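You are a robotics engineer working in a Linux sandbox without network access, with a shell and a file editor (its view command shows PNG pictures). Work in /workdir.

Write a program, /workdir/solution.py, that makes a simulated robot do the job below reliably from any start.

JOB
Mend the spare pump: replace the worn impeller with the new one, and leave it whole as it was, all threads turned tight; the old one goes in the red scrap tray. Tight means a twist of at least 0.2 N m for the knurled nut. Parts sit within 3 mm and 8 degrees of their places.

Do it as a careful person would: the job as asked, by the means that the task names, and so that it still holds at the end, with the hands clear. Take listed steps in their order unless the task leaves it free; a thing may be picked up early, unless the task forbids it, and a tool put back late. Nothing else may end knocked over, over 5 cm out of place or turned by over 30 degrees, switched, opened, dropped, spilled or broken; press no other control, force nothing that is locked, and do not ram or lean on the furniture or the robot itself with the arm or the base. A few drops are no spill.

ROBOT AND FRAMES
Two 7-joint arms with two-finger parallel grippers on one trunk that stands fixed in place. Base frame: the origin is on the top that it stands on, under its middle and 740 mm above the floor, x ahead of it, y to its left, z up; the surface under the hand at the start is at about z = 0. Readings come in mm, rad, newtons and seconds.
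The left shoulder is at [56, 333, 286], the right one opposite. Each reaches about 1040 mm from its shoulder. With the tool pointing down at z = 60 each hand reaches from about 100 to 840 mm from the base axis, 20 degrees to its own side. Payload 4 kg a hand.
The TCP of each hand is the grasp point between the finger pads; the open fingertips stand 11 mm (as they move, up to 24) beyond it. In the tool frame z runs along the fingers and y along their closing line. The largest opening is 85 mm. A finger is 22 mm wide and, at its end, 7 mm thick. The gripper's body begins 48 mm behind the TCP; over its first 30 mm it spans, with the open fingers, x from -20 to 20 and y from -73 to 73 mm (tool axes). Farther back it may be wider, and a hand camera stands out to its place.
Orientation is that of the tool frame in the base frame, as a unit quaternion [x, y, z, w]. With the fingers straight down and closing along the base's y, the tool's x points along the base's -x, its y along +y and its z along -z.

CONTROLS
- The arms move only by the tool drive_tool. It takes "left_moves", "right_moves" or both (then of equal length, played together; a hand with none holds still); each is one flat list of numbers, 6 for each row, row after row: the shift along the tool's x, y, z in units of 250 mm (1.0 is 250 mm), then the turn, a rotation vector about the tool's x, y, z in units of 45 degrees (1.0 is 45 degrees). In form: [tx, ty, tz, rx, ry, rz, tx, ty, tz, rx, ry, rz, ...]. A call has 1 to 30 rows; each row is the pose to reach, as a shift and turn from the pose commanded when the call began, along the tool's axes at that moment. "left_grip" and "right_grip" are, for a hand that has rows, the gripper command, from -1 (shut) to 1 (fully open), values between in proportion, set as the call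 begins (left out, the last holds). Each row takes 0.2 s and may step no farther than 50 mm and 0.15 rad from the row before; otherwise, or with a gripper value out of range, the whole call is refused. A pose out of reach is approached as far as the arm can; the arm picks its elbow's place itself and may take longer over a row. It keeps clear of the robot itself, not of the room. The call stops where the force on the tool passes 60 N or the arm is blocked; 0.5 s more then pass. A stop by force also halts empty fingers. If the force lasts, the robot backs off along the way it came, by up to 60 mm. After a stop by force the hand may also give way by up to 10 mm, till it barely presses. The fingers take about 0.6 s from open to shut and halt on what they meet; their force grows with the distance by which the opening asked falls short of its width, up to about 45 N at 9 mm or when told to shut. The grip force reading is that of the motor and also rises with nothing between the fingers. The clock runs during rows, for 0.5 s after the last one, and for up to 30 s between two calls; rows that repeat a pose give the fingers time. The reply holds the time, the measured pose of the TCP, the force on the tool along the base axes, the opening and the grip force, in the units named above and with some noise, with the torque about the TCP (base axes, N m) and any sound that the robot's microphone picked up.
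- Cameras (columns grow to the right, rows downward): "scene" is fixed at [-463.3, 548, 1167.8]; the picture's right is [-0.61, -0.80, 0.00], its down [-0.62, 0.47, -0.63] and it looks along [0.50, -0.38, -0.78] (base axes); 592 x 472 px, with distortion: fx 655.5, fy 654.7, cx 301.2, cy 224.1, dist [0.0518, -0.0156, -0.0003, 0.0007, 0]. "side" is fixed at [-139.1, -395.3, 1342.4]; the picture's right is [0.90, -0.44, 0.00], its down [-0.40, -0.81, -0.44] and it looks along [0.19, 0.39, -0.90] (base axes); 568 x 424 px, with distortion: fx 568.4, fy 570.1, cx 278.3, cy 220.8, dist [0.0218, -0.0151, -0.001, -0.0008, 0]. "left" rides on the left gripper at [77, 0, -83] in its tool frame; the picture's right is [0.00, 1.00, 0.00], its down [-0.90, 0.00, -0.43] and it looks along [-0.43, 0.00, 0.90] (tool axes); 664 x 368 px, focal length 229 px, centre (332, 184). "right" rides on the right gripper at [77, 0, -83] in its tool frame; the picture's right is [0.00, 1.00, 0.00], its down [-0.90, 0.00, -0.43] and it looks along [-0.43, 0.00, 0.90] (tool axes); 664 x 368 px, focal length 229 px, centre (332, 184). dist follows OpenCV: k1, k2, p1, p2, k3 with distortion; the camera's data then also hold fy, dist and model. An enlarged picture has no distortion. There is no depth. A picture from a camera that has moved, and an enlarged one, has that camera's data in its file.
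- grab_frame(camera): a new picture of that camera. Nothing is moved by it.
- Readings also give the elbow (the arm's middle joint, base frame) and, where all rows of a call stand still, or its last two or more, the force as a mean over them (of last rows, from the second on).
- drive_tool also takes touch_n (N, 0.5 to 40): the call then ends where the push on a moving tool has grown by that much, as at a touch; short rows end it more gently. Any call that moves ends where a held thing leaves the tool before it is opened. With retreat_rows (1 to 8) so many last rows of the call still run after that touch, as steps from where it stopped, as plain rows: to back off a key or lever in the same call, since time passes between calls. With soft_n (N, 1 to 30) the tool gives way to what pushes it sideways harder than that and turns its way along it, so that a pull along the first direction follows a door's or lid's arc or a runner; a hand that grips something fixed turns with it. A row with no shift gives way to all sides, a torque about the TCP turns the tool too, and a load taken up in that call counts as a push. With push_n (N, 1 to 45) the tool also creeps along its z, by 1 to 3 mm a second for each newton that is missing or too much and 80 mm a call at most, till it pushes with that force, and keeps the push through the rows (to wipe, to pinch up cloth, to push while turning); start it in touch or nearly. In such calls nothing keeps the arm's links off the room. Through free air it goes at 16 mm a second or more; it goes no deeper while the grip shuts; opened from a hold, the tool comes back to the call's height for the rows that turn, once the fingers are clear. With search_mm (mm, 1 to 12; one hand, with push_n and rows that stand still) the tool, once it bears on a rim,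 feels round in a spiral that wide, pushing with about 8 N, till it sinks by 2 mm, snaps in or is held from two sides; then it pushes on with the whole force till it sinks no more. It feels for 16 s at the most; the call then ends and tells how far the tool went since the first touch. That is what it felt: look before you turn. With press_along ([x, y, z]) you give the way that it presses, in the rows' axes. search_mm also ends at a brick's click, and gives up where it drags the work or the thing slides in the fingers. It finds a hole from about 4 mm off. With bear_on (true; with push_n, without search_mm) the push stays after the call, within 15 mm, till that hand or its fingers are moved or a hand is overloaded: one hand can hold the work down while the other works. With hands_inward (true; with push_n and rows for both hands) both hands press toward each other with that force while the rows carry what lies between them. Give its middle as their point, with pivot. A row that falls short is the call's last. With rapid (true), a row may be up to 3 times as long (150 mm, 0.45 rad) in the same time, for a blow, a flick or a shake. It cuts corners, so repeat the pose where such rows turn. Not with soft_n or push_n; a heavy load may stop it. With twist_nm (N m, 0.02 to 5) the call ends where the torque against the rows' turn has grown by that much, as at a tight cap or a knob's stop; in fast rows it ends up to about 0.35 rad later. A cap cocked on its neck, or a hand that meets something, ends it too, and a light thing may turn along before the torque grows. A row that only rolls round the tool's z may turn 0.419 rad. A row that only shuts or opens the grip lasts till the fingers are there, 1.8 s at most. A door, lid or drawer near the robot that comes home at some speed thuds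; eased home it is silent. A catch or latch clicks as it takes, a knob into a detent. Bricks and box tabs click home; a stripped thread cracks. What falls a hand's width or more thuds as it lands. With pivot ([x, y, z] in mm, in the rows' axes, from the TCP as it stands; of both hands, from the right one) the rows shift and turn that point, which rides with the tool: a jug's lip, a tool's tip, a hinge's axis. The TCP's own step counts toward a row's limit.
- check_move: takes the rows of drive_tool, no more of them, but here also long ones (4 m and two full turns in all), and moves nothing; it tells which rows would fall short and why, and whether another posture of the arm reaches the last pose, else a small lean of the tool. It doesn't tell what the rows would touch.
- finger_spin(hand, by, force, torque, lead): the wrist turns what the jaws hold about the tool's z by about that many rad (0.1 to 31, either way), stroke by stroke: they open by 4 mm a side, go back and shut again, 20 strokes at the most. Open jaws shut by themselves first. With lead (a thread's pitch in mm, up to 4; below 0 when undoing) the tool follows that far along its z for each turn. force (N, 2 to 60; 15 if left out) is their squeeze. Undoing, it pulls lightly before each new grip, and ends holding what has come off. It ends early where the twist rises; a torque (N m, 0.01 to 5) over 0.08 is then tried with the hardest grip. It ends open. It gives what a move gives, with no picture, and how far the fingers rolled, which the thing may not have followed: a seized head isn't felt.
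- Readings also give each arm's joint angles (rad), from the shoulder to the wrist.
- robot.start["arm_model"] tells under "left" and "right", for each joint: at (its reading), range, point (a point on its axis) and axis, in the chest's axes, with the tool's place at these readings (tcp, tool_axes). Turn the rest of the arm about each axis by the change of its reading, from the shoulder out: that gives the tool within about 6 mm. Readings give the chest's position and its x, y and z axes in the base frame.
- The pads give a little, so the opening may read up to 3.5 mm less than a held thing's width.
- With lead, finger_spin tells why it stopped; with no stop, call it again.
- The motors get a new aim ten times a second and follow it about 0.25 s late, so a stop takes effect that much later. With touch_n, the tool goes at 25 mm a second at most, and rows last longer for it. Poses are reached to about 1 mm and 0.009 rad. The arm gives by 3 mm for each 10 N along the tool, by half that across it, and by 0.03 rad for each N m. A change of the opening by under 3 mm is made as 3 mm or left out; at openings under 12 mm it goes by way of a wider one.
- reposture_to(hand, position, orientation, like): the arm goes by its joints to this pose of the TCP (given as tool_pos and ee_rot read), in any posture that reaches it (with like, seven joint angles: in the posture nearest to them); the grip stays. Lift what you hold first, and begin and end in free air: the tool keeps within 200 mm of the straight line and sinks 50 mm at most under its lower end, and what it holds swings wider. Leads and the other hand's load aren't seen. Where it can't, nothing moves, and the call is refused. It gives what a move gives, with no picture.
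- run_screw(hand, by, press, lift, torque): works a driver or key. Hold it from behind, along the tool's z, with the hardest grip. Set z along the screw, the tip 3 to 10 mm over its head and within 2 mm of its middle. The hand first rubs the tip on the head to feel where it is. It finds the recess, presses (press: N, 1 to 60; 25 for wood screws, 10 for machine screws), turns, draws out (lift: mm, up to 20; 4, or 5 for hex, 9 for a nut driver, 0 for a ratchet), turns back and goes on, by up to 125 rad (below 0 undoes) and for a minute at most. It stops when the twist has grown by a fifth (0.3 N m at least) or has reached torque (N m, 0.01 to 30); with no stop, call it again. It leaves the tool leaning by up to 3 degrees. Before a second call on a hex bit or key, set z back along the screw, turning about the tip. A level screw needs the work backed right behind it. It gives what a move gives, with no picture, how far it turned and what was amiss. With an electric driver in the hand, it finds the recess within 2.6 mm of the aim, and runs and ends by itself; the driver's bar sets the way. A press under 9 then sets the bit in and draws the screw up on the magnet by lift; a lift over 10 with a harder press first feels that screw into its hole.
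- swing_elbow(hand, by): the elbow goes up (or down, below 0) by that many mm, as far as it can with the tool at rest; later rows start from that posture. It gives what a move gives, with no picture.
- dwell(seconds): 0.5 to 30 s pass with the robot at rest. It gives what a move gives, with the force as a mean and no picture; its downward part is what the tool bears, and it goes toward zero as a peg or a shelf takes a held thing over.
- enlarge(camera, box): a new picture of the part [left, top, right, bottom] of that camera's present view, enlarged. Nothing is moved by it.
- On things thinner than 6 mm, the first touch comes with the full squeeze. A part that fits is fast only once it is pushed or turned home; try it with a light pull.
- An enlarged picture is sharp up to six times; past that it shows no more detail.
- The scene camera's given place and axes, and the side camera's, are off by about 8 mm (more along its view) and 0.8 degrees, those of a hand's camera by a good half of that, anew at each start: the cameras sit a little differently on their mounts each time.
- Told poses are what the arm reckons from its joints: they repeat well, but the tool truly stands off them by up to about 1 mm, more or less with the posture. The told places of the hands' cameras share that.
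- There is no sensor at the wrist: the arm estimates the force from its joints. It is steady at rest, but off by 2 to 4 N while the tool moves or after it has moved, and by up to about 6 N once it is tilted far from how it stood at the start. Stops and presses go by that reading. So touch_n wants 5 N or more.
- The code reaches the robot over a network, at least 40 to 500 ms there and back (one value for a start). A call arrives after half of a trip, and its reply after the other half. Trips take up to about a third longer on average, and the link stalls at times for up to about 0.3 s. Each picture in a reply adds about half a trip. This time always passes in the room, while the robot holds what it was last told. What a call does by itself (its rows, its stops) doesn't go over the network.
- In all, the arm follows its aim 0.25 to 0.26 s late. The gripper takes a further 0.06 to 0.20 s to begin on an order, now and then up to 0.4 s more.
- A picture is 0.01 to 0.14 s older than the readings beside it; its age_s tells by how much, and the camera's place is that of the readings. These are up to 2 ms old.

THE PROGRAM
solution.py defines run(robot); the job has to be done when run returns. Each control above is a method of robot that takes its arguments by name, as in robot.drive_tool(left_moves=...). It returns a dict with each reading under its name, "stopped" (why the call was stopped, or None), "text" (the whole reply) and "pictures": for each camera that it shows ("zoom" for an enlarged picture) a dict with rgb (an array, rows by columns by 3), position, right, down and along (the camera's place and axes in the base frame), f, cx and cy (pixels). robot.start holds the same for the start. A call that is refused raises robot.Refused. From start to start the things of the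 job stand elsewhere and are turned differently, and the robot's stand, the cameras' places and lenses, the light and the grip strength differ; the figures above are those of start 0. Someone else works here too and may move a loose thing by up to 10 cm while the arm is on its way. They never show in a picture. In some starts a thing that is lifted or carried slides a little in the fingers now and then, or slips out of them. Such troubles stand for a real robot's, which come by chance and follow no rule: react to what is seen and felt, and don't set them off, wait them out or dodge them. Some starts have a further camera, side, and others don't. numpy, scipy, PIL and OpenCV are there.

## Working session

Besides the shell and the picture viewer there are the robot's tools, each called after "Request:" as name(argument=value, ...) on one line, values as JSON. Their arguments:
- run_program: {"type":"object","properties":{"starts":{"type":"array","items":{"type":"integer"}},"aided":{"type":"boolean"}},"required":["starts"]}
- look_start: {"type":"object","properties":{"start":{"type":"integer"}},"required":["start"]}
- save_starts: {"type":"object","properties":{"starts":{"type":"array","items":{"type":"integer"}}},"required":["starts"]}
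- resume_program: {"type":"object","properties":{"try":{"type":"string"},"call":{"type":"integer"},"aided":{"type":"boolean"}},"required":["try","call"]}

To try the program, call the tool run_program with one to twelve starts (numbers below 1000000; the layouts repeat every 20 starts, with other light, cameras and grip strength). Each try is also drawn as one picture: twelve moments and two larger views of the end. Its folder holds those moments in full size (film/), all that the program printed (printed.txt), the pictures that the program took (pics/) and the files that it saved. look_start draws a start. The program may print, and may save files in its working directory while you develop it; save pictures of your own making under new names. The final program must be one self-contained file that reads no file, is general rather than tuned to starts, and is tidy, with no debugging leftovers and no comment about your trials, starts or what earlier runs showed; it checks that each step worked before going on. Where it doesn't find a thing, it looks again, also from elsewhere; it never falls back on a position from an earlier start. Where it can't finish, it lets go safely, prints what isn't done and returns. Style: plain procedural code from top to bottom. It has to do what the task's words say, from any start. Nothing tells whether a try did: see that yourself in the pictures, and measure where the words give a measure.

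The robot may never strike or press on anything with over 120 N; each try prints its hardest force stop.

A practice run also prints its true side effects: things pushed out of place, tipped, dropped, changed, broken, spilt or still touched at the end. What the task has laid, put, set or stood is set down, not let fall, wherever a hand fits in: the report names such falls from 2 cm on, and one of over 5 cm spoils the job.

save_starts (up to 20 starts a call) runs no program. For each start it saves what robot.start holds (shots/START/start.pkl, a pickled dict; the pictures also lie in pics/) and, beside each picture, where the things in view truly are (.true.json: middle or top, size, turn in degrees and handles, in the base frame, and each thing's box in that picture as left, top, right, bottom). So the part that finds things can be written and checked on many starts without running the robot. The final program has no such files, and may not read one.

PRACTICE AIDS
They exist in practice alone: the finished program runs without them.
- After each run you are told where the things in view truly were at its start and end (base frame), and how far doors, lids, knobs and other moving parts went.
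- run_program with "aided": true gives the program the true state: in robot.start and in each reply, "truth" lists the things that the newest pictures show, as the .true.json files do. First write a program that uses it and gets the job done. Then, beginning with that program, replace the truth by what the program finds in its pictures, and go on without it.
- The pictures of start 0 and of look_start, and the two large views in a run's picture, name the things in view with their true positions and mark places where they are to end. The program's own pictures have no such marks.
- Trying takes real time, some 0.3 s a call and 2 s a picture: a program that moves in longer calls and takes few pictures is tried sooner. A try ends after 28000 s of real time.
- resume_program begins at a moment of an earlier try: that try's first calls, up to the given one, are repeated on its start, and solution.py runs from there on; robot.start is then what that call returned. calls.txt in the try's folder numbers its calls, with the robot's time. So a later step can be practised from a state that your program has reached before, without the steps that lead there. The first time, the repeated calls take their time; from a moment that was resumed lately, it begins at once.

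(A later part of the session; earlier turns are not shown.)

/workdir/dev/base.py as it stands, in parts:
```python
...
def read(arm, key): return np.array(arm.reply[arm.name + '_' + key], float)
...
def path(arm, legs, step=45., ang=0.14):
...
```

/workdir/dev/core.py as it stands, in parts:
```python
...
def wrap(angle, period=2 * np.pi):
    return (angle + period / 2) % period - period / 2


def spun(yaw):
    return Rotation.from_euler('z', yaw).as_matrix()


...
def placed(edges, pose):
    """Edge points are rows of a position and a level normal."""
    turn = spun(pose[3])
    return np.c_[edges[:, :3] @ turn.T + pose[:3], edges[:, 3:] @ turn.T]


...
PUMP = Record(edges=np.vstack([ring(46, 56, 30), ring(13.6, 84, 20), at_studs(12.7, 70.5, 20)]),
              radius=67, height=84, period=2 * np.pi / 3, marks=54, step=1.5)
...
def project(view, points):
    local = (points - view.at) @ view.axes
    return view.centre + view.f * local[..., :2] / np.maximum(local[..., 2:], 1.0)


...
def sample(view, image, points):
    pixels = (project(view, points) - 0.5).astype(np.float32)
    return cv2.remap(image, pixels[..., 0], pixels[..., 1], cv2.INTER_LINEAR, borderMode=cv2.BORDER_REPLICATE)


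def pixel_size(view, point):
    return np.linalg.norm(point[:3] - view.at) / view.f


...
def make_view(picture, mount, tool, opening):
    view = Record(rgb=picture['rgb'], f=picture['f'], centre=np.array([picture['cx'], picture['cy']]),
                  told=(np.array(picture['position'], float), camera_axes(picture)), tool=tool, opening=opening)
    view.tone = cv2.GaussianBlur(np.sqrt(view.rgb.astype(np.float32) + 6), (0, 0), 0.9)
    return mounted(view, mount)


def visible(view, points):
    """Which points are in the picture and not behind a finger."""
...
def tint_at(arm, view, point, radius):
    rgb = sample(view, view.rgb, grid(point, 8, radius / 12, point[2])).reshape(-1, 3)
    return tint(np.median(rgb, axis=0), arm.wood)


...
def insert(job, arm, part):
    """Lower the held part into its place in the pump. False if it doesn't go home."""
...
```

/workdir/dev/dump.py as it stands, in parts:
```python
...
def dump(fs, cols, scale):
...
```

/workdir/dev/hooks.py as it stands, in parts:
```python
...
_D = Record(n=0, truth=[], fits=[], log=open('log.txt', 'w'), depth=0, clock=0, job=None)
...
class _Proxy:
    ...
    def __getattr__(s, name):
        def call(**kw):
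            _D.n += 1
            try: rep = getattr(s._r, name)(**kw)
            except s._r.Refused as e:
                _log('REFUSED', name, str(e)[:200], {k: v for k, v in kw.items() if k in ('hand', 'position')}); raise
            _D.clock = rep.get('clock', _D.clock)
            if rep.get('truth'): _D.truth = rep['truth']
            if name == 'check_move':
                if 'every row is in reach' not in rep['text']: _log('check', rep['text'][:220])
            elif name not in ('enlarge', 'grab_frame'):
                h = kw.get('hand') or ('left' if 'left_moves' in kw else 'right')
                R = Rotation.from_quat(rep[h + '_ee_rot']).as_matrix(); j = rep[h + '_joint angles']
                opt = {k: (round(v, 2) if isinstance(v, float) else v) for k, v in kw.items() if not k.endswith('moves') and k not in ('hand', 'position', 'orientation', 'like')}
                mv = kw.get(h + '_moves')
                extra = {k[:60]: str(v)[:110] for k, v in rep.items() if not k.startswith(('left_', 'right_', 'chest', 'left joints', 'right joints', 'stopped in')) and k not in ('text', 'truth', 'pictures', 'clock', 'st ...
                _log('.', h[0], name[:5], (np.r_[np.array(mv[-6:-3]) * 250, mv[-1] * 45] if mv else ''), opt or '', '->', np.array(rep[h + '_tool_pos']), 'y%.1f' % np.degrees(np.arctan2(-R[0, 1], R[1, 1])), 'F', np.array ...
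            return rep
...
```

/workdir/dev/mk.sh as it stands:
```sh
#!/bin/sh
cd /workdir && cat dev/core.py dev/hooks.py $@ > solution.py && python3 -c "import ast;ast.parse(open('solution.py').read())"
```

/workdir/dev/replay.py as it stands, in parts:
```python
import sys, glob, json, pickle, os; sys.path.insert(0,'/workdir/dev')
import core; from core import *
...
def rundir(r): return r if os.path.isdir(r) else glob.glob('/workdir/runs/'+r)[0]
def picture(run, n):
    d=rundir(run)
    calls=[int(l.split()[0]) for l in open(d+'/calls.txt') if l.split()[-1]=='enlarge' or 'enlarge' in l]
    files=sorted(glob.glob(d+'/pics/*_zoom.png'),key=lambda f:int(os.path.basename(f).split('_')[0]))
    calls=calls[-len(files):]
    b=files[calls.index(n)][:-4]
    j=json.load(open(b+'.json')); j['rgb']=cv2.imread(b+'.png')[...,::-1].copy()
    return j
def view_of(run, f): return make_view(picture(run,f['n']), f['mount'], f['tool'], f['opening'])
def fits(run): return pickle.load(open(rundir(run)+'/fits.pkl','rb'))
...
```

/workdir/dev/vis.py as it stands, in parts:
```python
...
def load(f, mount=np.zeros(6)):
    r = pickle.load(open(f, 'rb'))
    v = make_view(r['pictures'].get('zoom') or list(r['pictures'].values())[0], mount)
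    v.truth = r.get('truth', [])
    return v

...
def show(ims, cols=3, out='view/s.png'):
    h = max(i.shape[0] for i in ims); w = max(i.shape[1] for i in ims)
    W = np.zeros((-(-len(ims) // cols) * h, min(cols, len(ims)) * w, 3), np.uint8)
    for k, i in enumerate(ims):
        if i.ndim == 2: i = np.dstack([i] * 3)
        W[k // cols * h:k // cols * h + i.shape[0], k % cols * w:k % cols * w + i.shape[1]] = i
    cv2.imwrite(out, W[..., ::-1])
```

View /workdir/view/s.png

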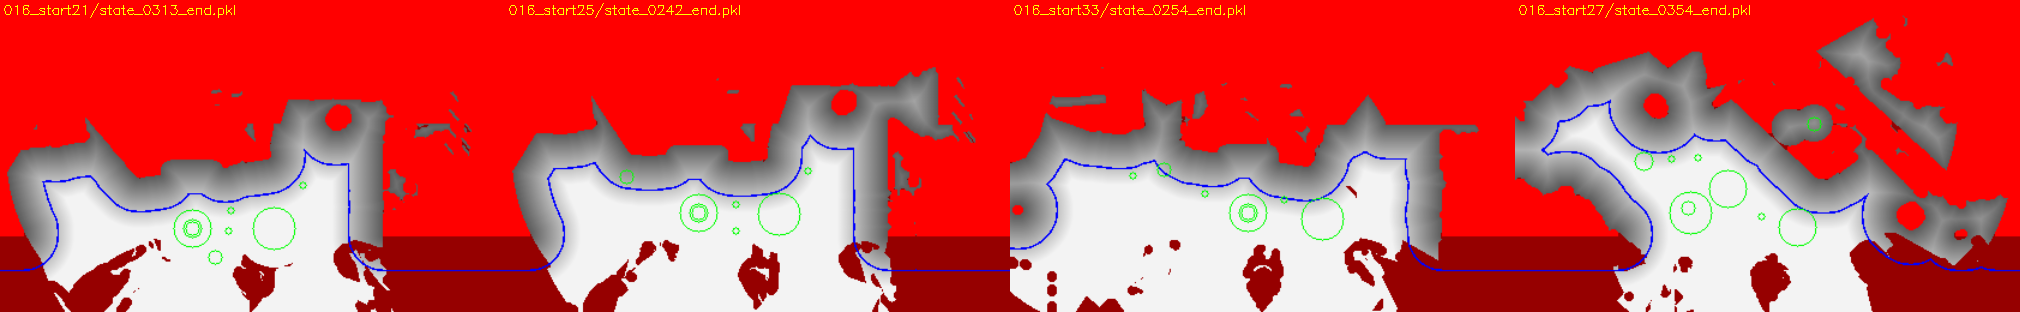

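View /workdir/runs/016_start29/film.png

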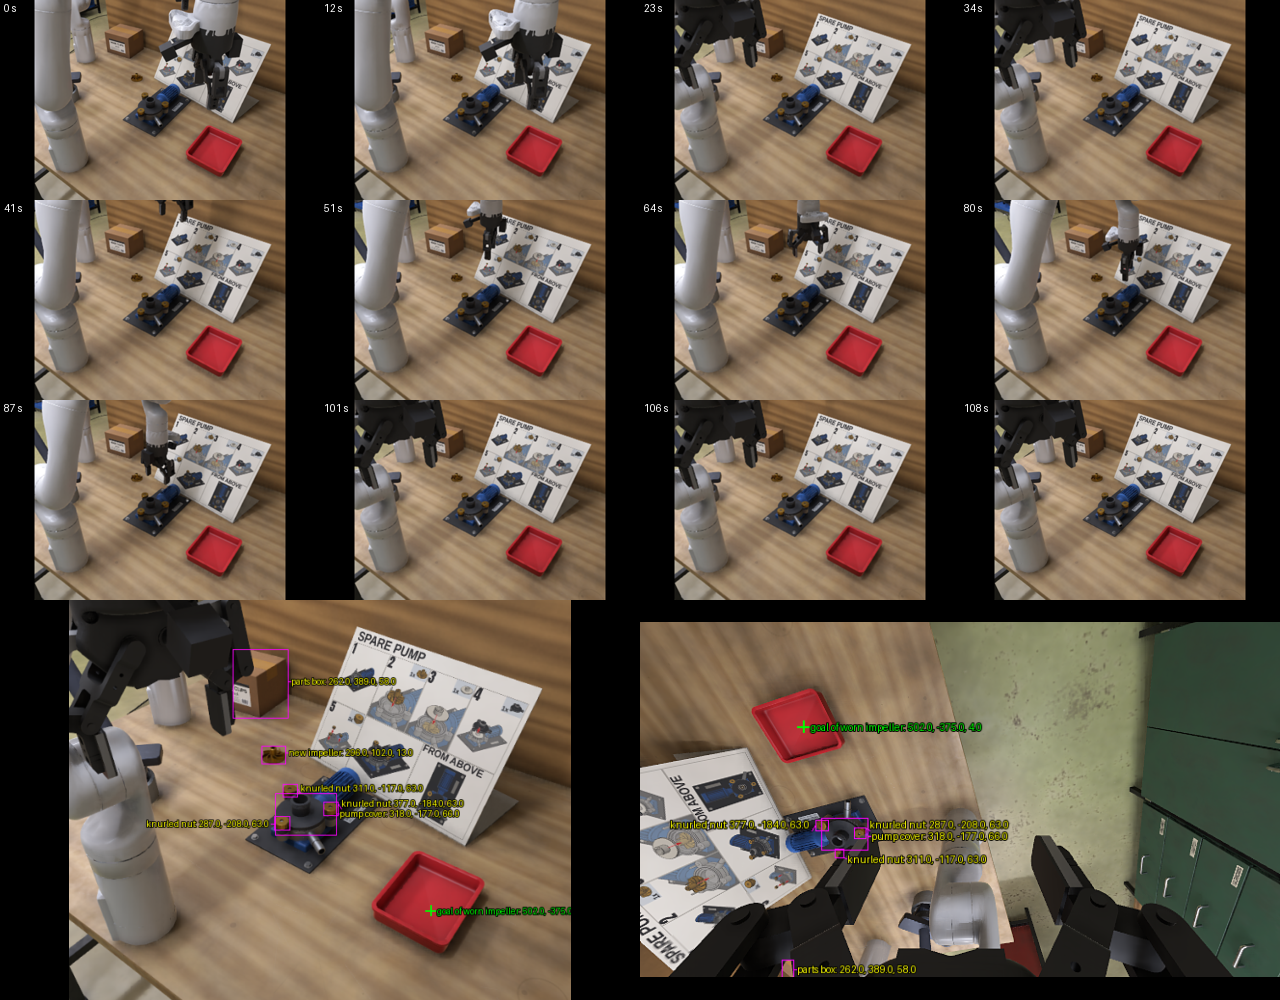

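```bash
cd /workdir && cat > dev/t_top.py <<'EOF'
# top-down orthophotos in the pump frame from wide pictures
import sys; sys.path.insert(0,'/workdir/dev')
from replay import *
def wide(run):
    d=rundir(run); out=[]
    for f in sorted(glob.glob(d+'/pics/*_zoom.json')):
        j=json.load(open(f))
        if j['f']<260: j['rgb']=cv2.imread(f[:-5]+'.png')[...,::-1].copy(); out.append(j)
    return out
ims=[]
for run,pump,idx in (('016_start29',(325,-170,45),(0,)),('016_start27',(290,134,-45),(0,1,2)),('016_start21',(160,200,0),(0,1))):
    W=wide(run)
    for i in idx:
        j=W[i]; v=make_view(j,np.zeros(6),None,85)
        im=j['rgb'].copy(); yaw=np.radians(pump[2])
        for x,z,c in ((440,0,(255,0,0)),(440,300,(0,255,0)),(440,400,(0,0,255)),(-150,0,(255,0,255))):
            P=np.array([[x,y,z] for y in range(-700,701,50)],float)@spun(yaw).T+[pump[0],pump[1],0]
            for p in project(v,P):
                if np.abs(p).max()<3000: cv2.circle(im,tuple(p.astype(int)),2,c,-1)
        cv2.putText(im,run+str(np.round(v.at)),(3,16),0,.5,(0,255,255),1); ims.append(im)
show(ims,3,'/workdir/view/s.png')
EOF
python3 dev/t_top.py
```

```text
(no output)
```

View /workdir/view/s.png

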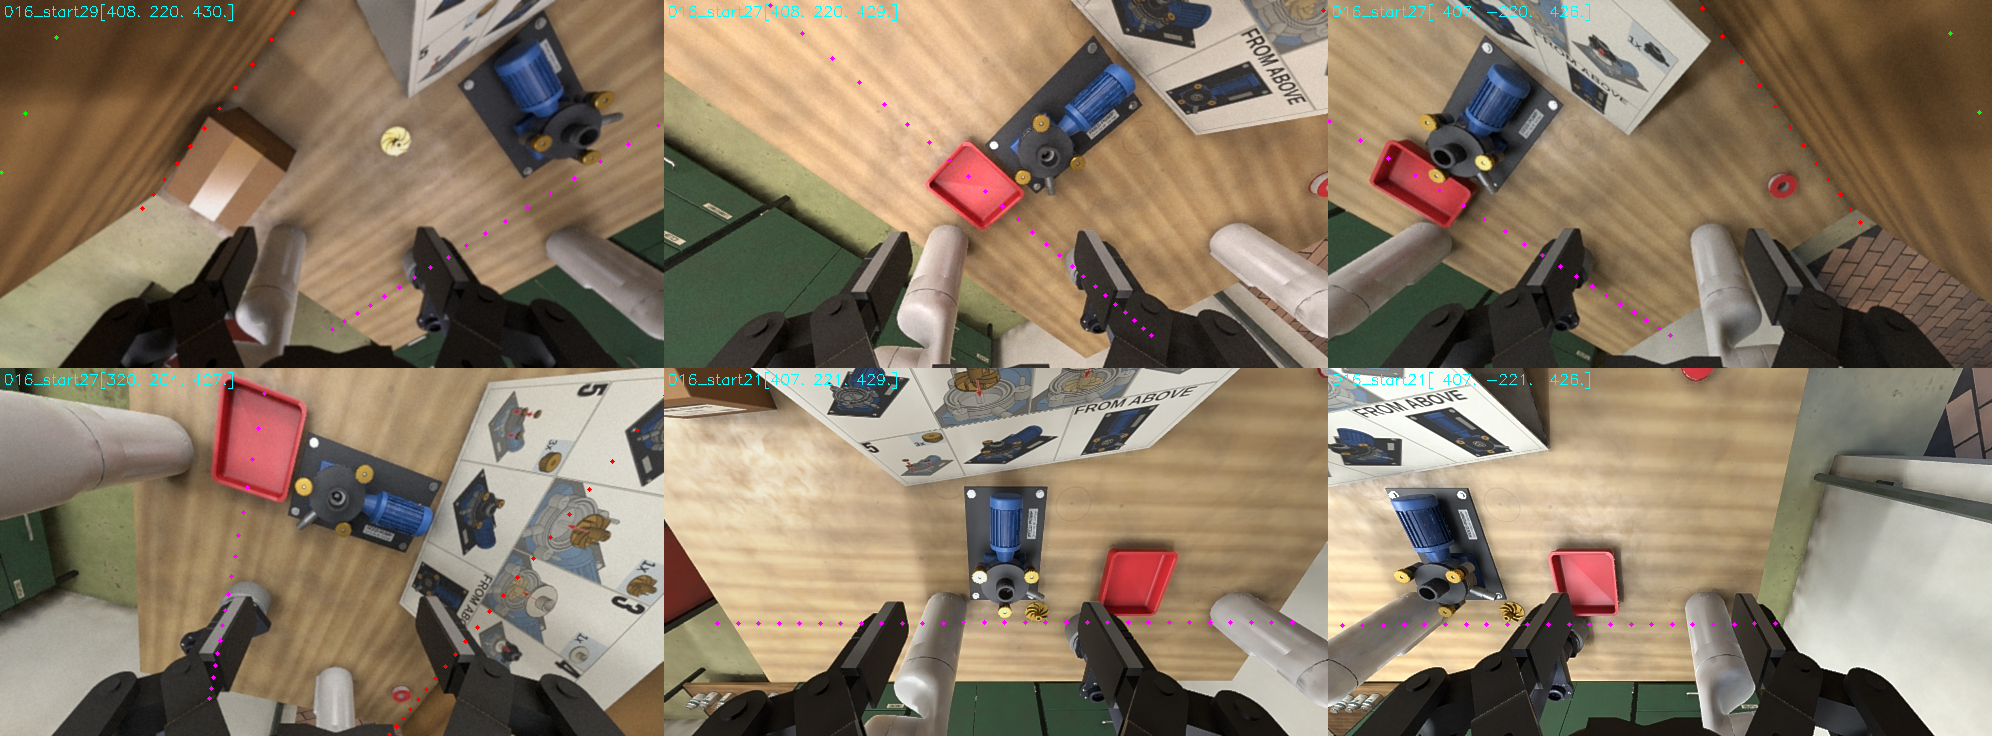

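```bash
cd /workdir && cat > dev/t_score.py <<'EOF'
import sys; sys.path.insert(0,'/workdir/dev')
from replay import *
def agree(view, shape, pose, eps, scale):
    edges = placed(shape.edges, pose)
    edges = edges[visible(view, edges[:, :3])]
    if len(edges) < 0.3*len(shape.edges): return 0
    pixel = pixel_size(view, pose)
    step = max(scale*shape.step, pixel)
    tone = cv2.GaussianBlur(view.tone, (0,0), 0.6*step/pixel)
    at, n = edges[:, None, :3], edges[:, None, 3:]
    t = np.cross(n, [0,0,1])
    a, b = [((sample(view, tone, at + step*d) - sample(view, tone, at - step*d))**2).mean((1,2))/4 for d in (n, t)]
    return float(((a-b)/(a+b+eps)).mean())
if __name__=='__main__':
  out=[]
  for run in sorted(glob.glob('runs/01[56]_*')):
    for f in fits(run):
        if f['truth'] is None: continue
        shape=getattr(core,f['shape']); v=view_of(run,f)
        d=f['pose']-f['truth'][0]
        if shape is PUMP: d[2]+=44
        cal=np.abs(f['mount']).sum()>0
        ok=np.hypot(*d[:2])<(4 if cal and f['n']>50 else 14) and abs(d[2])<15
        if ok and shape.period and abs(wrap(d[3],shape.period))>0.15: ok=None
        sc=[agree(v,shape,f['pose'],e,s) for e,s in ((.015,1),(.004,1),(.015,.5),(.004,.5))]
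        arm=Record(wood=f['wood']); p=f['pose']
        out.append(dict(run=run[5:],n=f['n'],shape=f['shape'],ok=ok,old=f['score'],sc=sc,d=d,held=f['held'],free=f['free'],px=pixel_size(v,p),pose=p,
                        tint=tint_at(arm,v,p[:3]+[0,0,shape.edges[0,2]],shape.edges[0,0])))
  pickle.dump(out,open('dev/scores.pkl','wb'))
EOF
time python3 dev/t_score.py; cat > dev/t_score2.py <<'EOF'
import pickle, numpy as np
np.set_printoptions(precision=2,suppress=True,linewidth=200)
o=pickle.load(open('/workdir/dev/scores.pkl','rb'))
for sh in ('NUT','IMPELLER','PLATE','COVER','PUMP'):
    for ok in (True,False):
        a=np.array([[r['old']]+r['sc'] for r in o if r['shape']==sh and r['ok'] is not None and bool(r['ok'])==ok])
        if len(a): print(sh,ok,len(a),*[np.percentile(a,q,axis=0) for q in ((0,3,50) if ok else (100,97,50))])
EOF
python3 dev/t_score2.py
```

```text
Traceback (most recent call last):
  File "/workdir/dev/t_score.py", line 19, in <module>
    shape=getattr(core,f['shape']); v=view_of(run,f)
                                      ~~~~~~~^^^^^^^
  File "/workdir/dev/replay.py", line 14, in view_of
    def view_of(run, f): return make_view(picture(run,f['n']), f['mount'], f['tool'], f['opening'])
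                                          ~~~~~~~^^^^^^^^^^^^
  File "/workdir/dev/replay.py", line 11, in picture
    b=files[calls.index(n)][:-4]
            ~~~~~~~~~~~^^^
ValueError: 404 is not in list

real	0m4.117s
user	0m4.013s
sys	0m0.194s
Traceback (most recent call last):
  File "/workdir/dev/t_score2.py", line 3, in <module>
    o=pickle.load(open('/workdir/dev/scores.pkl','rb'))
                  ~~~~^^^^^^^^^^^^^^^^^^^^^^^^^^^^^^^^
FileNotFoundError: [Errno 2] No such file or directory: '/workdir/dev/scores.pkl'
```

```bash
cd /workdir && grep -n "REFUSED" runs/016_start20/log.txt | head -5 | cut -c1-260; for r in runs/016_*; do echo $r $(wc -l < $r/calls.txt) $(tail -1 $r/printed.txt) $(grep -c REFUSED $r/log.txt) $(grep -c enlarge $r/calls.txt) $(ls $r/pics/*zoom.png | wc -l); done; sed -n 395,405p runs/016_start20/calls.txt | cut -c1-120
```

```text
559: 400  781.7     REFUSED reposture_to it found no way there; nothing moved {'hand': 'right', 'position': [50.72125199991872, 183.23476141361422, 138.0]}
runs/016_start20 424 calls 425 clock 828.8 1 119 119
runs/016_start21 312 calls 313 clock 611.0 1 29 29
runs/016_start25 242 calls 242 clock 560.4 0 31 31
runs/016_start27 354 calls 354 clock 689.9 0 71 71
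runs/016_start28 270 calls 270 clock 507.1 0 80 80
runs/016_start29 38 calls 38 clock 108.3 0 14 14
runs/016_start31 1090 calls 1091 clock 1984.7 1 92 92
runs/016_start33 254 calls 254 clock 555.8 0 35 35
395 773.9 s enlarge
396 775.0 s drive_tool
397 779.7 s drive_tool
398 780.0 s enlarge
399 781.7 s drive_tool
400 782.9 s reposture_to
401 783.2 s check_move
402 784.1 s drive_tool
403 784.4 s enlarge
404 785.4 s drive_tool
405 790.2 s drive_tool
```

```bash
cd /workdir && python3 - <<'EOF'
s=open('dev/replay.py').read()
s=s.replace('''    calls=calls[-len(files):]
''','''    calls=calls[-len(files):]
    if int(os.path.basename(d.rstrip('/')).split('_')[0])<=16: n-=sum(int(l.split()[0])<n for l in open(d+'/log.txt') if 'REFUSED' in l)
''')
open('dev/replay.py','w').write(s)
h=open('dev/hooks.py').read()
h=h.replace('''            except s._r.Refused as e:
''','''            except s._r.Refused as e:
                _D.n -= 1
''')
open('dev/hooks.py','w').write(h)
EOF
time python3 dev/t_score.py; python3 dev/t_score2.py
```

```text
NUT True 445 [0. 0. 0. 0. 0.] [0.72 0.45 0.46 0.48 0.49] [0.85 0.63 0.63 0.62 0.63]
NUT False 66 [0.68 0.75 0.77 0.72 0.75] [0.66 0.45 0.44 0.45 0.45] [0.37 0.17 0.2  0.17 0.2 ]
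IMPELLER True 47 [0.65 0.57 0.57 0.48 0.52] [0.65 0.58 0.61 0.54 0.57] [0.78 0.77 0.78 0.74 0.75]
IMPELLER False 84 [0.61 0.54 0.58 0.47 0.53] [0.57 0.43 0.48 0.37 0.43] [0.44 0.25 0.29 0.22 0.24]
PLATE True 30 [0.39 0.57 0.61 0.47 0.55] [0.41 0.59 0.61 0.53 0.59] [0.73 0.73 0.78 0.72 0.76]
PLATE False 6 [0.73 0.4  0.42 0.3  0.35] [0.7  0.39 0.42 0.3  0.35] [0.41 0.26 0.3  0.16 0.19]
COVER True 26 [0.68 0.55 0.58 0.56 0.59] [0.69 0.55 0.58 0.56 0.59] [0.76 0.69 0.7  0.7  0.72]
COVER False 5 [0.46 0.28 0.33 0.18 0.22] [0.45 0.27 0.32 0.17 0.21] [0.4  0.16 0.19 0.12 0.16]
PUMP True 7 [0.74 0.81 0.83 0.65 0.66] [0.75 0.81 0.83 0.65 0.66] [0.78 0.84 0.85 0.68 0.69]
PUMP False 3 [0.58 0.34 0.36 0.25 0.3 ] [0.58 0.33 0.36 0.25 0.29] [0.51 0.23 0.23 0.17 0.18]
real	0m11.375s
user	0m11.054s
sys	0m0.376s
```

```bash
cd /workdir && cat > dev/t_score3.py <<'EOF'
import pickle, numpy as np
np.set_printoptions(precision=2,suppress=True,linewidth=200)
o=pickle.load(open('/workdir/dev/scores.pkl','rb'))
for r in o:
    if r['ok'] is None or (r['ok'] and 0<r['sc'][1]<0.45) or (r['ok']==False and r['sc'][1]>0.42):
        print(r['run'],r['n'],r['shape'],r['ok'],'old %.2f'%r['old'],np.array(r['sc'])[:2],'px %.2f'%r['px'],'d',r['d'].round(1),'held'*r['held'],np.array(r['tint']))
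for sh in ('NUT','IMPELLER','PLATE','COVER'):
    a=np.array([r['tint'] for r in o if r['shape']==sh and r['ok'] and r['sc'][1]>.4])
    if sh=='IMPELLER':
        b=a[a[:,2]>.22]; print('new',len(b),b.min(0),b.max(0)); a=a[a[:,2]<=.22]
    print(sh,len(a),a.min(0),np.percentile(a,3,axis=0),np.percentile(a,97,axis=0),a.max(0))
EOF
python3 dev/t_score3.py
```

```text
015_start10 21 NUT True old 0.85 [0.43 0.43] px 0.43 d [-0.7 -0.5 -0.  -0.1]  [ 0.61 -0.16 -0.19]
015_start10 441 COVER None old 0.58 [0.44 0.45] px 0.45 d [-1.6 -0.7 -0.   0.7] held [-1.48 -0.1  -0.18]
016_start20 10 IMPELLER None old 0.44 [0.18 0.2 ] px 0.41 d [ 5.1  5.7 -3.3 -2.1]  [-0.33  0.05  0.42]
016_start20 326 IMPELLER False old 0.56 [0.39 0.44] px 0.34 d [ 60.2 238.5  -4.   -0. ]  [-1.16 -0.28 -0.35]
016_start20 332 IMPELLER False old 0.47 [0.37 0.42] px 0.33 d [ 59.3 236.5  -4.   -0.8]  [-1.01 -0.19 -0.36]
016_start20 336 IMPELLER False old 0.52 [0.37 0.44] px 0.32 d [ 60.3 238.7  -4.   -0.4]  [-1.19 -0.21 -0.34]
016_start20 340 IMPELLER False old 0.49 [0.54 0.58] px 0.33 d [231.2   6.8  -0.   -2.1]  [ 0.31 -0.15 -0.21]
016_start20 345 IMPELLER False old 0.37 [0.41 0.43] px 0.25 d [228.8   6.2   0.   -1.8]  [ 0.21 -0.15 -0.22]
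016_start20 347 IMPELLER False old 0.39 [0.4  0.42] px 0.20 d [228.4   6.3  -0.   -1.8]  [ 0.19 -0.15 -0.21]
016_start20 354 IMPELLER False old 0.41 [0.4  0.45] px 0.33 d [ 161.1 -137.2    0.    -1.8]  [ 0.32 -0.18 -0.25]
016_start20 356 IMPELLER False old 0.42 [0.35 0.42] px 0.31 d [231.   10.5   0.   -2. ]  [ 0.27 -0.15 -0.2 ]
016_start20 358 IMPELLER False old 0.49 [0.49 0.57] px 0.33 d [ 153.3 -139.6   -0.    -2.2]  [ 0.32 -0.18 -0.25]
016_start20 363 IMPELLER False old 0.44 [0.43 0.48] px 0.25 d [ 161.1 -129.1    0.    -2.1]  [ 0.27 -0.18 -0.25]
016_start20 365 IMPELLER False old 0.43 [0.41 0.47] px 0.20 d [ 161.1 -129.1    0.    -2.1]  [ 0.23 -0.17 -0.25]
016_start20 372 IMPELLER False old 0.52 [0.42 0.47] px 0.34 d [223.7   2.9   0.   -1. ]  [ 0.31 -0.14 -0.2 ]
016_start20 386 IMPELLER False old 0.36 [0.37 0.44] px 0.31 d [230.8  10.5   0.   -1.7]  [ 0.24 -0.15 -0.2 ]
016_start20 395 IMPELLER None old 0.51 [0.3  0.32] px 0.25 d [ 2.7  0.2 -0.  -0.4]  [0.09 0.01 0.45]
016_start21 10 IMPELLER None old 0.47 [0.26 0.29] px 0.41 d [9.2 3.7 1.5 1.3]  [-0.54  0.12  0.52]
016_start21 21 NUT True old 0.85 [0.43 0.43] px 0.43 d [-0.1 -0.1  0.  -0. ]  [ 0.5  -0.13 -0.24]
016_start21 23 NUT True old 0.91 [0.43 0.43] px 0.42 d [ 0.6 -0.4  0.  -0. ]  [ 0.33 -0.11  0.22]
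016_start21 55 NUT True old 0.85 [0.43 0.44] px 0.12 d [ 0.2 -0.8  0.  -0. ]  [-0.54  0.11  0.59]
016_start25 30 NUT True old 0.74 [0.38 0.41] px 0.49 d [ 6.4  7.7 -0.  -0. ]  [-0.9   0.06  0.32]
016_start27 65 NUT True old 0.90 [0.45 0.45] px 0.12 d [-0.3 -1.5  0.   0.8]  [-0.03 -0.    0.46]
016_start27 127 NUT True old 0.92 [0.43 0.43] px 0.16 d [-0.3 -2.1  0.   0.8]  [ 0.24 -0.18  0.04]
016_start28 21 NUT True old 0.85 [0.42 0.43] px 0.39 d [ 0.  -2.2  0.  -0. ]  [-0.31  0.04  0.53]
016_start28 27 NUT True old 0.42 [0.11 0.1 ] px 0.41 d [-10.7   1.7   0.    0. ]  [-0.83 -0.15  0.03]
016_start28 67 NUT False old 0.65 [0.62 0.65] px 0.32 d [-30.9  37.5 -56.   -0. ]  [-1.07 -0.04 -0.12]
016_start28 68 NUT False old 0.66 [0.75 0.77] px 0.33 d [-15.2 -14.5 -56.    0. ]  [ 0.06 -0.13  0.18]
016_start28 206 PLATE False old 0.45 [0.4  0.42] px 0.28 d [-14.9 -14.2 -44.    0.2]  [-1.19 -0.08 -0.19]
016_start28 226 IMPELLER False old 0.51 [0.4  0.43] px 0.21 d [-26.4  -1.  -32.   -0.6]  [-1.24 -0.1  -0.2 ]
016_start29 18 NUT False old 0.65 [0.38 0.43] px 0.60 d [54.8 28.3 -0.  -0.8]  [-1.14 -0.24 -0.37]
016_start29 32 NUT False old 0.64 [0.44 0.42] px 0.33 d [ 94.1 119.4  -0.   -0.8]  [-0.39 -0.16 -0.27]
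016_start31 11 IMPELLER None old 0.52 [0.21 0.25] px 0.38 d [  2.1 -11.4  -3.5   0.6]  [-0.53  0.13  0.54]
016_start31 44 NUT True old 0.64 [0.29 0.28] px 0.39 d [-10.   -3.7   0.   -0. ]  [-1.42 -0.03 -0.15]
NUT 441 [-1.23 -0.19 -0.24] [-1.03 -0.18 -0.14] [0.53 0.13 0.65] [0.76 0.17 0.72]
new 27 [-1.71 -0.13  0.23] [0.27 0.29 1.13]
IMPELLER 20 [-2.02 -0.06 -0.19] [-1.96 -0.05 -0.17] [-0.17  0.06  0.12] [0.41 0.09 0.21]
PLATE 30 [-0.46 -0.17 -0.26] [-0.42 -0.16 -0.25] [ 0.47 -0.09 -0.13] [ 0.53 -0.07 -0.13]
COVER 26 [-1.65 -0.17 -0.3 ] [-1.65 -0.17 -0.28] [-0.69 -0.1  -0.18] [-0.69 -0.09 -0.18]
```

```bash
cd /workdir && python3 dev/replay.py 016_start20:10,395,403,407 016_start21:10,21 016_start31:11 016_start28:9 016_start29:9; grep -v " \. " runs/016_start20/log.txt | awk '$1>=393' | cut -c1-170 | head -30
```

```text
 395  773.6     fit impeller guess [65.7 189.7 0.0 77.8] -> [50.7 183.2 -0.0 101.0] score 0.51  err [2.7 0.2 -0.0 -22.0] tilt 0
 395  773.6     colour brass 0.09 0.01 0.45
 398  779.7     fit impeller guess [50.7 183.2 -0.0 101.0] -> [47.9 182.5 -0.0 123.3] score 0.79  err [-0.1 -0.5 -0.0 0.3] tilt 0
 398  779.7     colour dull -1.37 0.28 0.96
 399  781.7    < grip False
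 399  781.7    > grip  right new impeller 0.0
 400  781.7     REFUSED reposture_to it found no way there; nothing moved {'hand': 'right', 'position': [50.72125199991872, 183.23476141361422, 138.0]}
 404  784.1     fit impeller guess [50.7 183.2 -0.0 101.0] -> [47.9 182.2 0.0 125.3] score 0.89  err [-0.1 -0.8 0.0 2.3] tilt 0
 404  784.1     colour brass 0.21 -0.01 0.35
 407  790.2     fit impeller guess [47.9 182.2 0.0 125.3] -> [47.6 182.4 0.0 123.0] score 0.76  err [-0.4 -0.6 0.0 -0.0] tilt 0
 407  790.2     colour dull -1.30 0.24 0.99
 408  792.1    < grip False
 408  792.1    > grip  right new impeller 0.0
 412  800.9     fit impeller guess [47.9 182.2 0.0 125.3] -> [48.4 182.5 0.0 123.3] score 0.77  err [0.4 -0.5 0.0 0.3] tilt 0
 412  800.9     colour brass -0.65 0.18 0.70
 414  806.0     fit impeller guess [48.4 182.5 0.0 123.3] -> [48.5 182.4 0.0 123.1] score 0.77  err [0.5 -0.6 0.0 0.1] tilt 0
 414  806.0     colour dull -1.16 0.24 0.94
 415  807.9    < grip False
 415  807.9    > grip  right new impeller 0.0
 419  810.2     fit impeller guess [48.4 182.5 0.0 123.3] -> [48.5 182.3 0.0 123.6] score 0.77  err [0.5 -0.7 0.0 0.6] tilt 0
 419  810.2     colour brass -0.54 0.17 0.68
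 421  815.4     fit impeller guess [48.5 182.3 0.0 123.6] -> [48.5 182.4 0.0 123.0] score 0.78  err [0.5 -0.6 0.0 0.0] tilt 0
 421  815.4     colour dull -1.28 0.24 1.01
 422  817.3    < grip False
 422  817.3    ! pick_up Trouble('the new impeller could not be picked up')
 422  817.3   ! put_in Trouble('the new impeller could not be picked up')Traceback (most recent call last):
  File "/workdir/dev/replay.py", line 31, in <module>
    im=picture(run,n)['rgb']; cv2.putText(im,'%s %d'%(run,n),(3,16),0,.55,(0,255,255),2); ims.append(im); continue
       ~~~~~~~^^^^^^^
  File "/workdir/dev/replay.py", line 12, in picture
    b=files[calls.index(n)][:-4]
            ~~~~~~~~~~~^^^
ValueError: 402 is not in list
```

View /workdir/view/s.png

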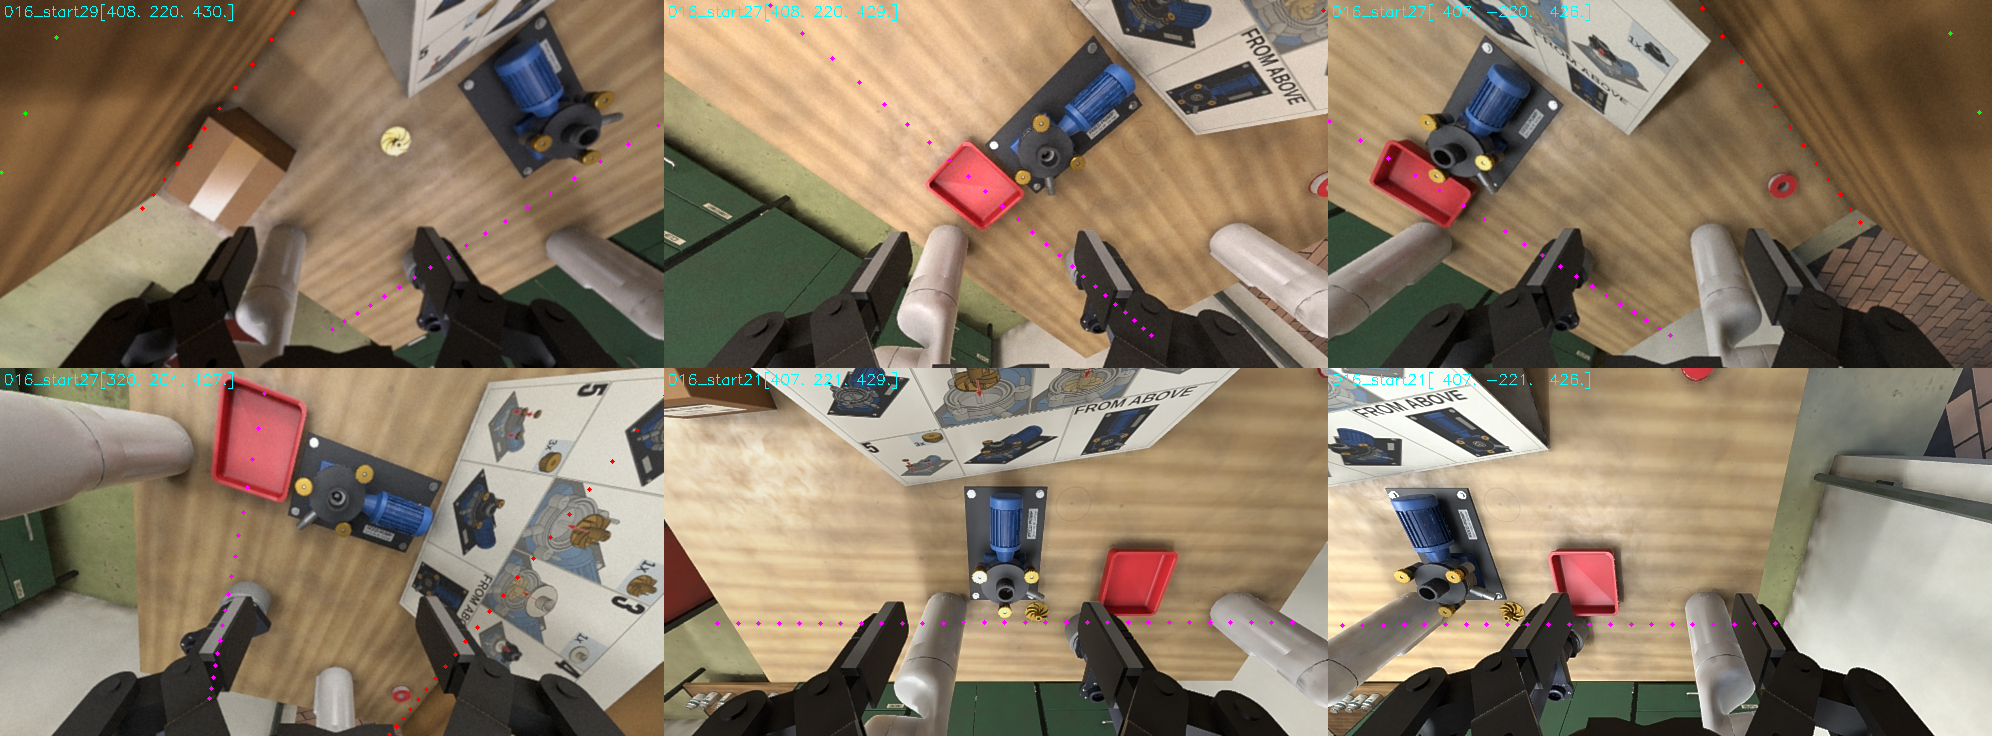

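```bash
cd /workdir && python3 dev/replay.py 016_start20:10,395,398 016_start21:10,21 016_start31:11 016_start28:9 016_start29:9 016_start27:350; grep -v " \. " runs/016_start27/log.txt | grep "fit imp" | head -5 | cut -c1-170;  for r in 28 29; do grep -v " \. " runs/016_start$r/log.txt | grep "fit plate" | head -2 | cut -c1-170; done
```

```text
  10   28.3    fit impeller guess [208.7 140.7 0.0 0.0] -> [206.3 136.9 -3.3 -36.5] score 0.48 z err [-83.7 2.9 -35.3 8.5] tilt 0
  11   28.3    fit impeller guess [444.3 73.0 0.0 0.0] -> [444.1 73.0 8.6 28.7] score 0.51 z err [154.1 -61.0 -23.4 -16.3] tilt 0
  12   28.3    fit impeller guess [292.7 222.3 0.0 0.0] -> [290.2 221.6 -6.3 -12.5] score 0.41 z err [0.2 87.6 -38.3 32.5] tilt 0
  13   28.3    fit impeller guess [358.0 -11.0 0.0 0.0] -> [356.8 -14.5 -7.2 -6.3] score 0.49 z err [66.8 -148.5 -39.2 38.7] tilt 0
  17   38.1    fit impeller guess [358.0 -42.7 0.0 0.0] -> [358.9 -41.7 1.3 13.9] score 0.45 z err [68.9 -175.7 -30.7 -31.1] tilt 0
   9   26.8    fit plate guess [260.0 -116.0 0.0 0.0] -> [259.8 -119.2 -2.7 0.3] score 0.51 z err [-0.2 80.8 -46.7 0.3] tilt 0
 204  423.0    fit plate guess [249.6 -116.1 44.0 13.7] -> [240.5 -129.1 44.0 13.7] score 0.27  err [-19.5 70.9 0.0 0.0] tilt 0
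   9   27.9    fit plate guess [313.7 -106.7 0.0 0.0] -> [310.1 -110.6 -6.8 -49.5] score 0.45 z err [-14.9 59.4 -50.8 25.5] tilt 0
  10   27.9    fit plate guess [425.7 -57.7 0.0 31.6] -> [423.5 -54.7 7.3 25.7] score 0.58 z err [98.5 115.3 -36.7 -19.3] tilt 0
```

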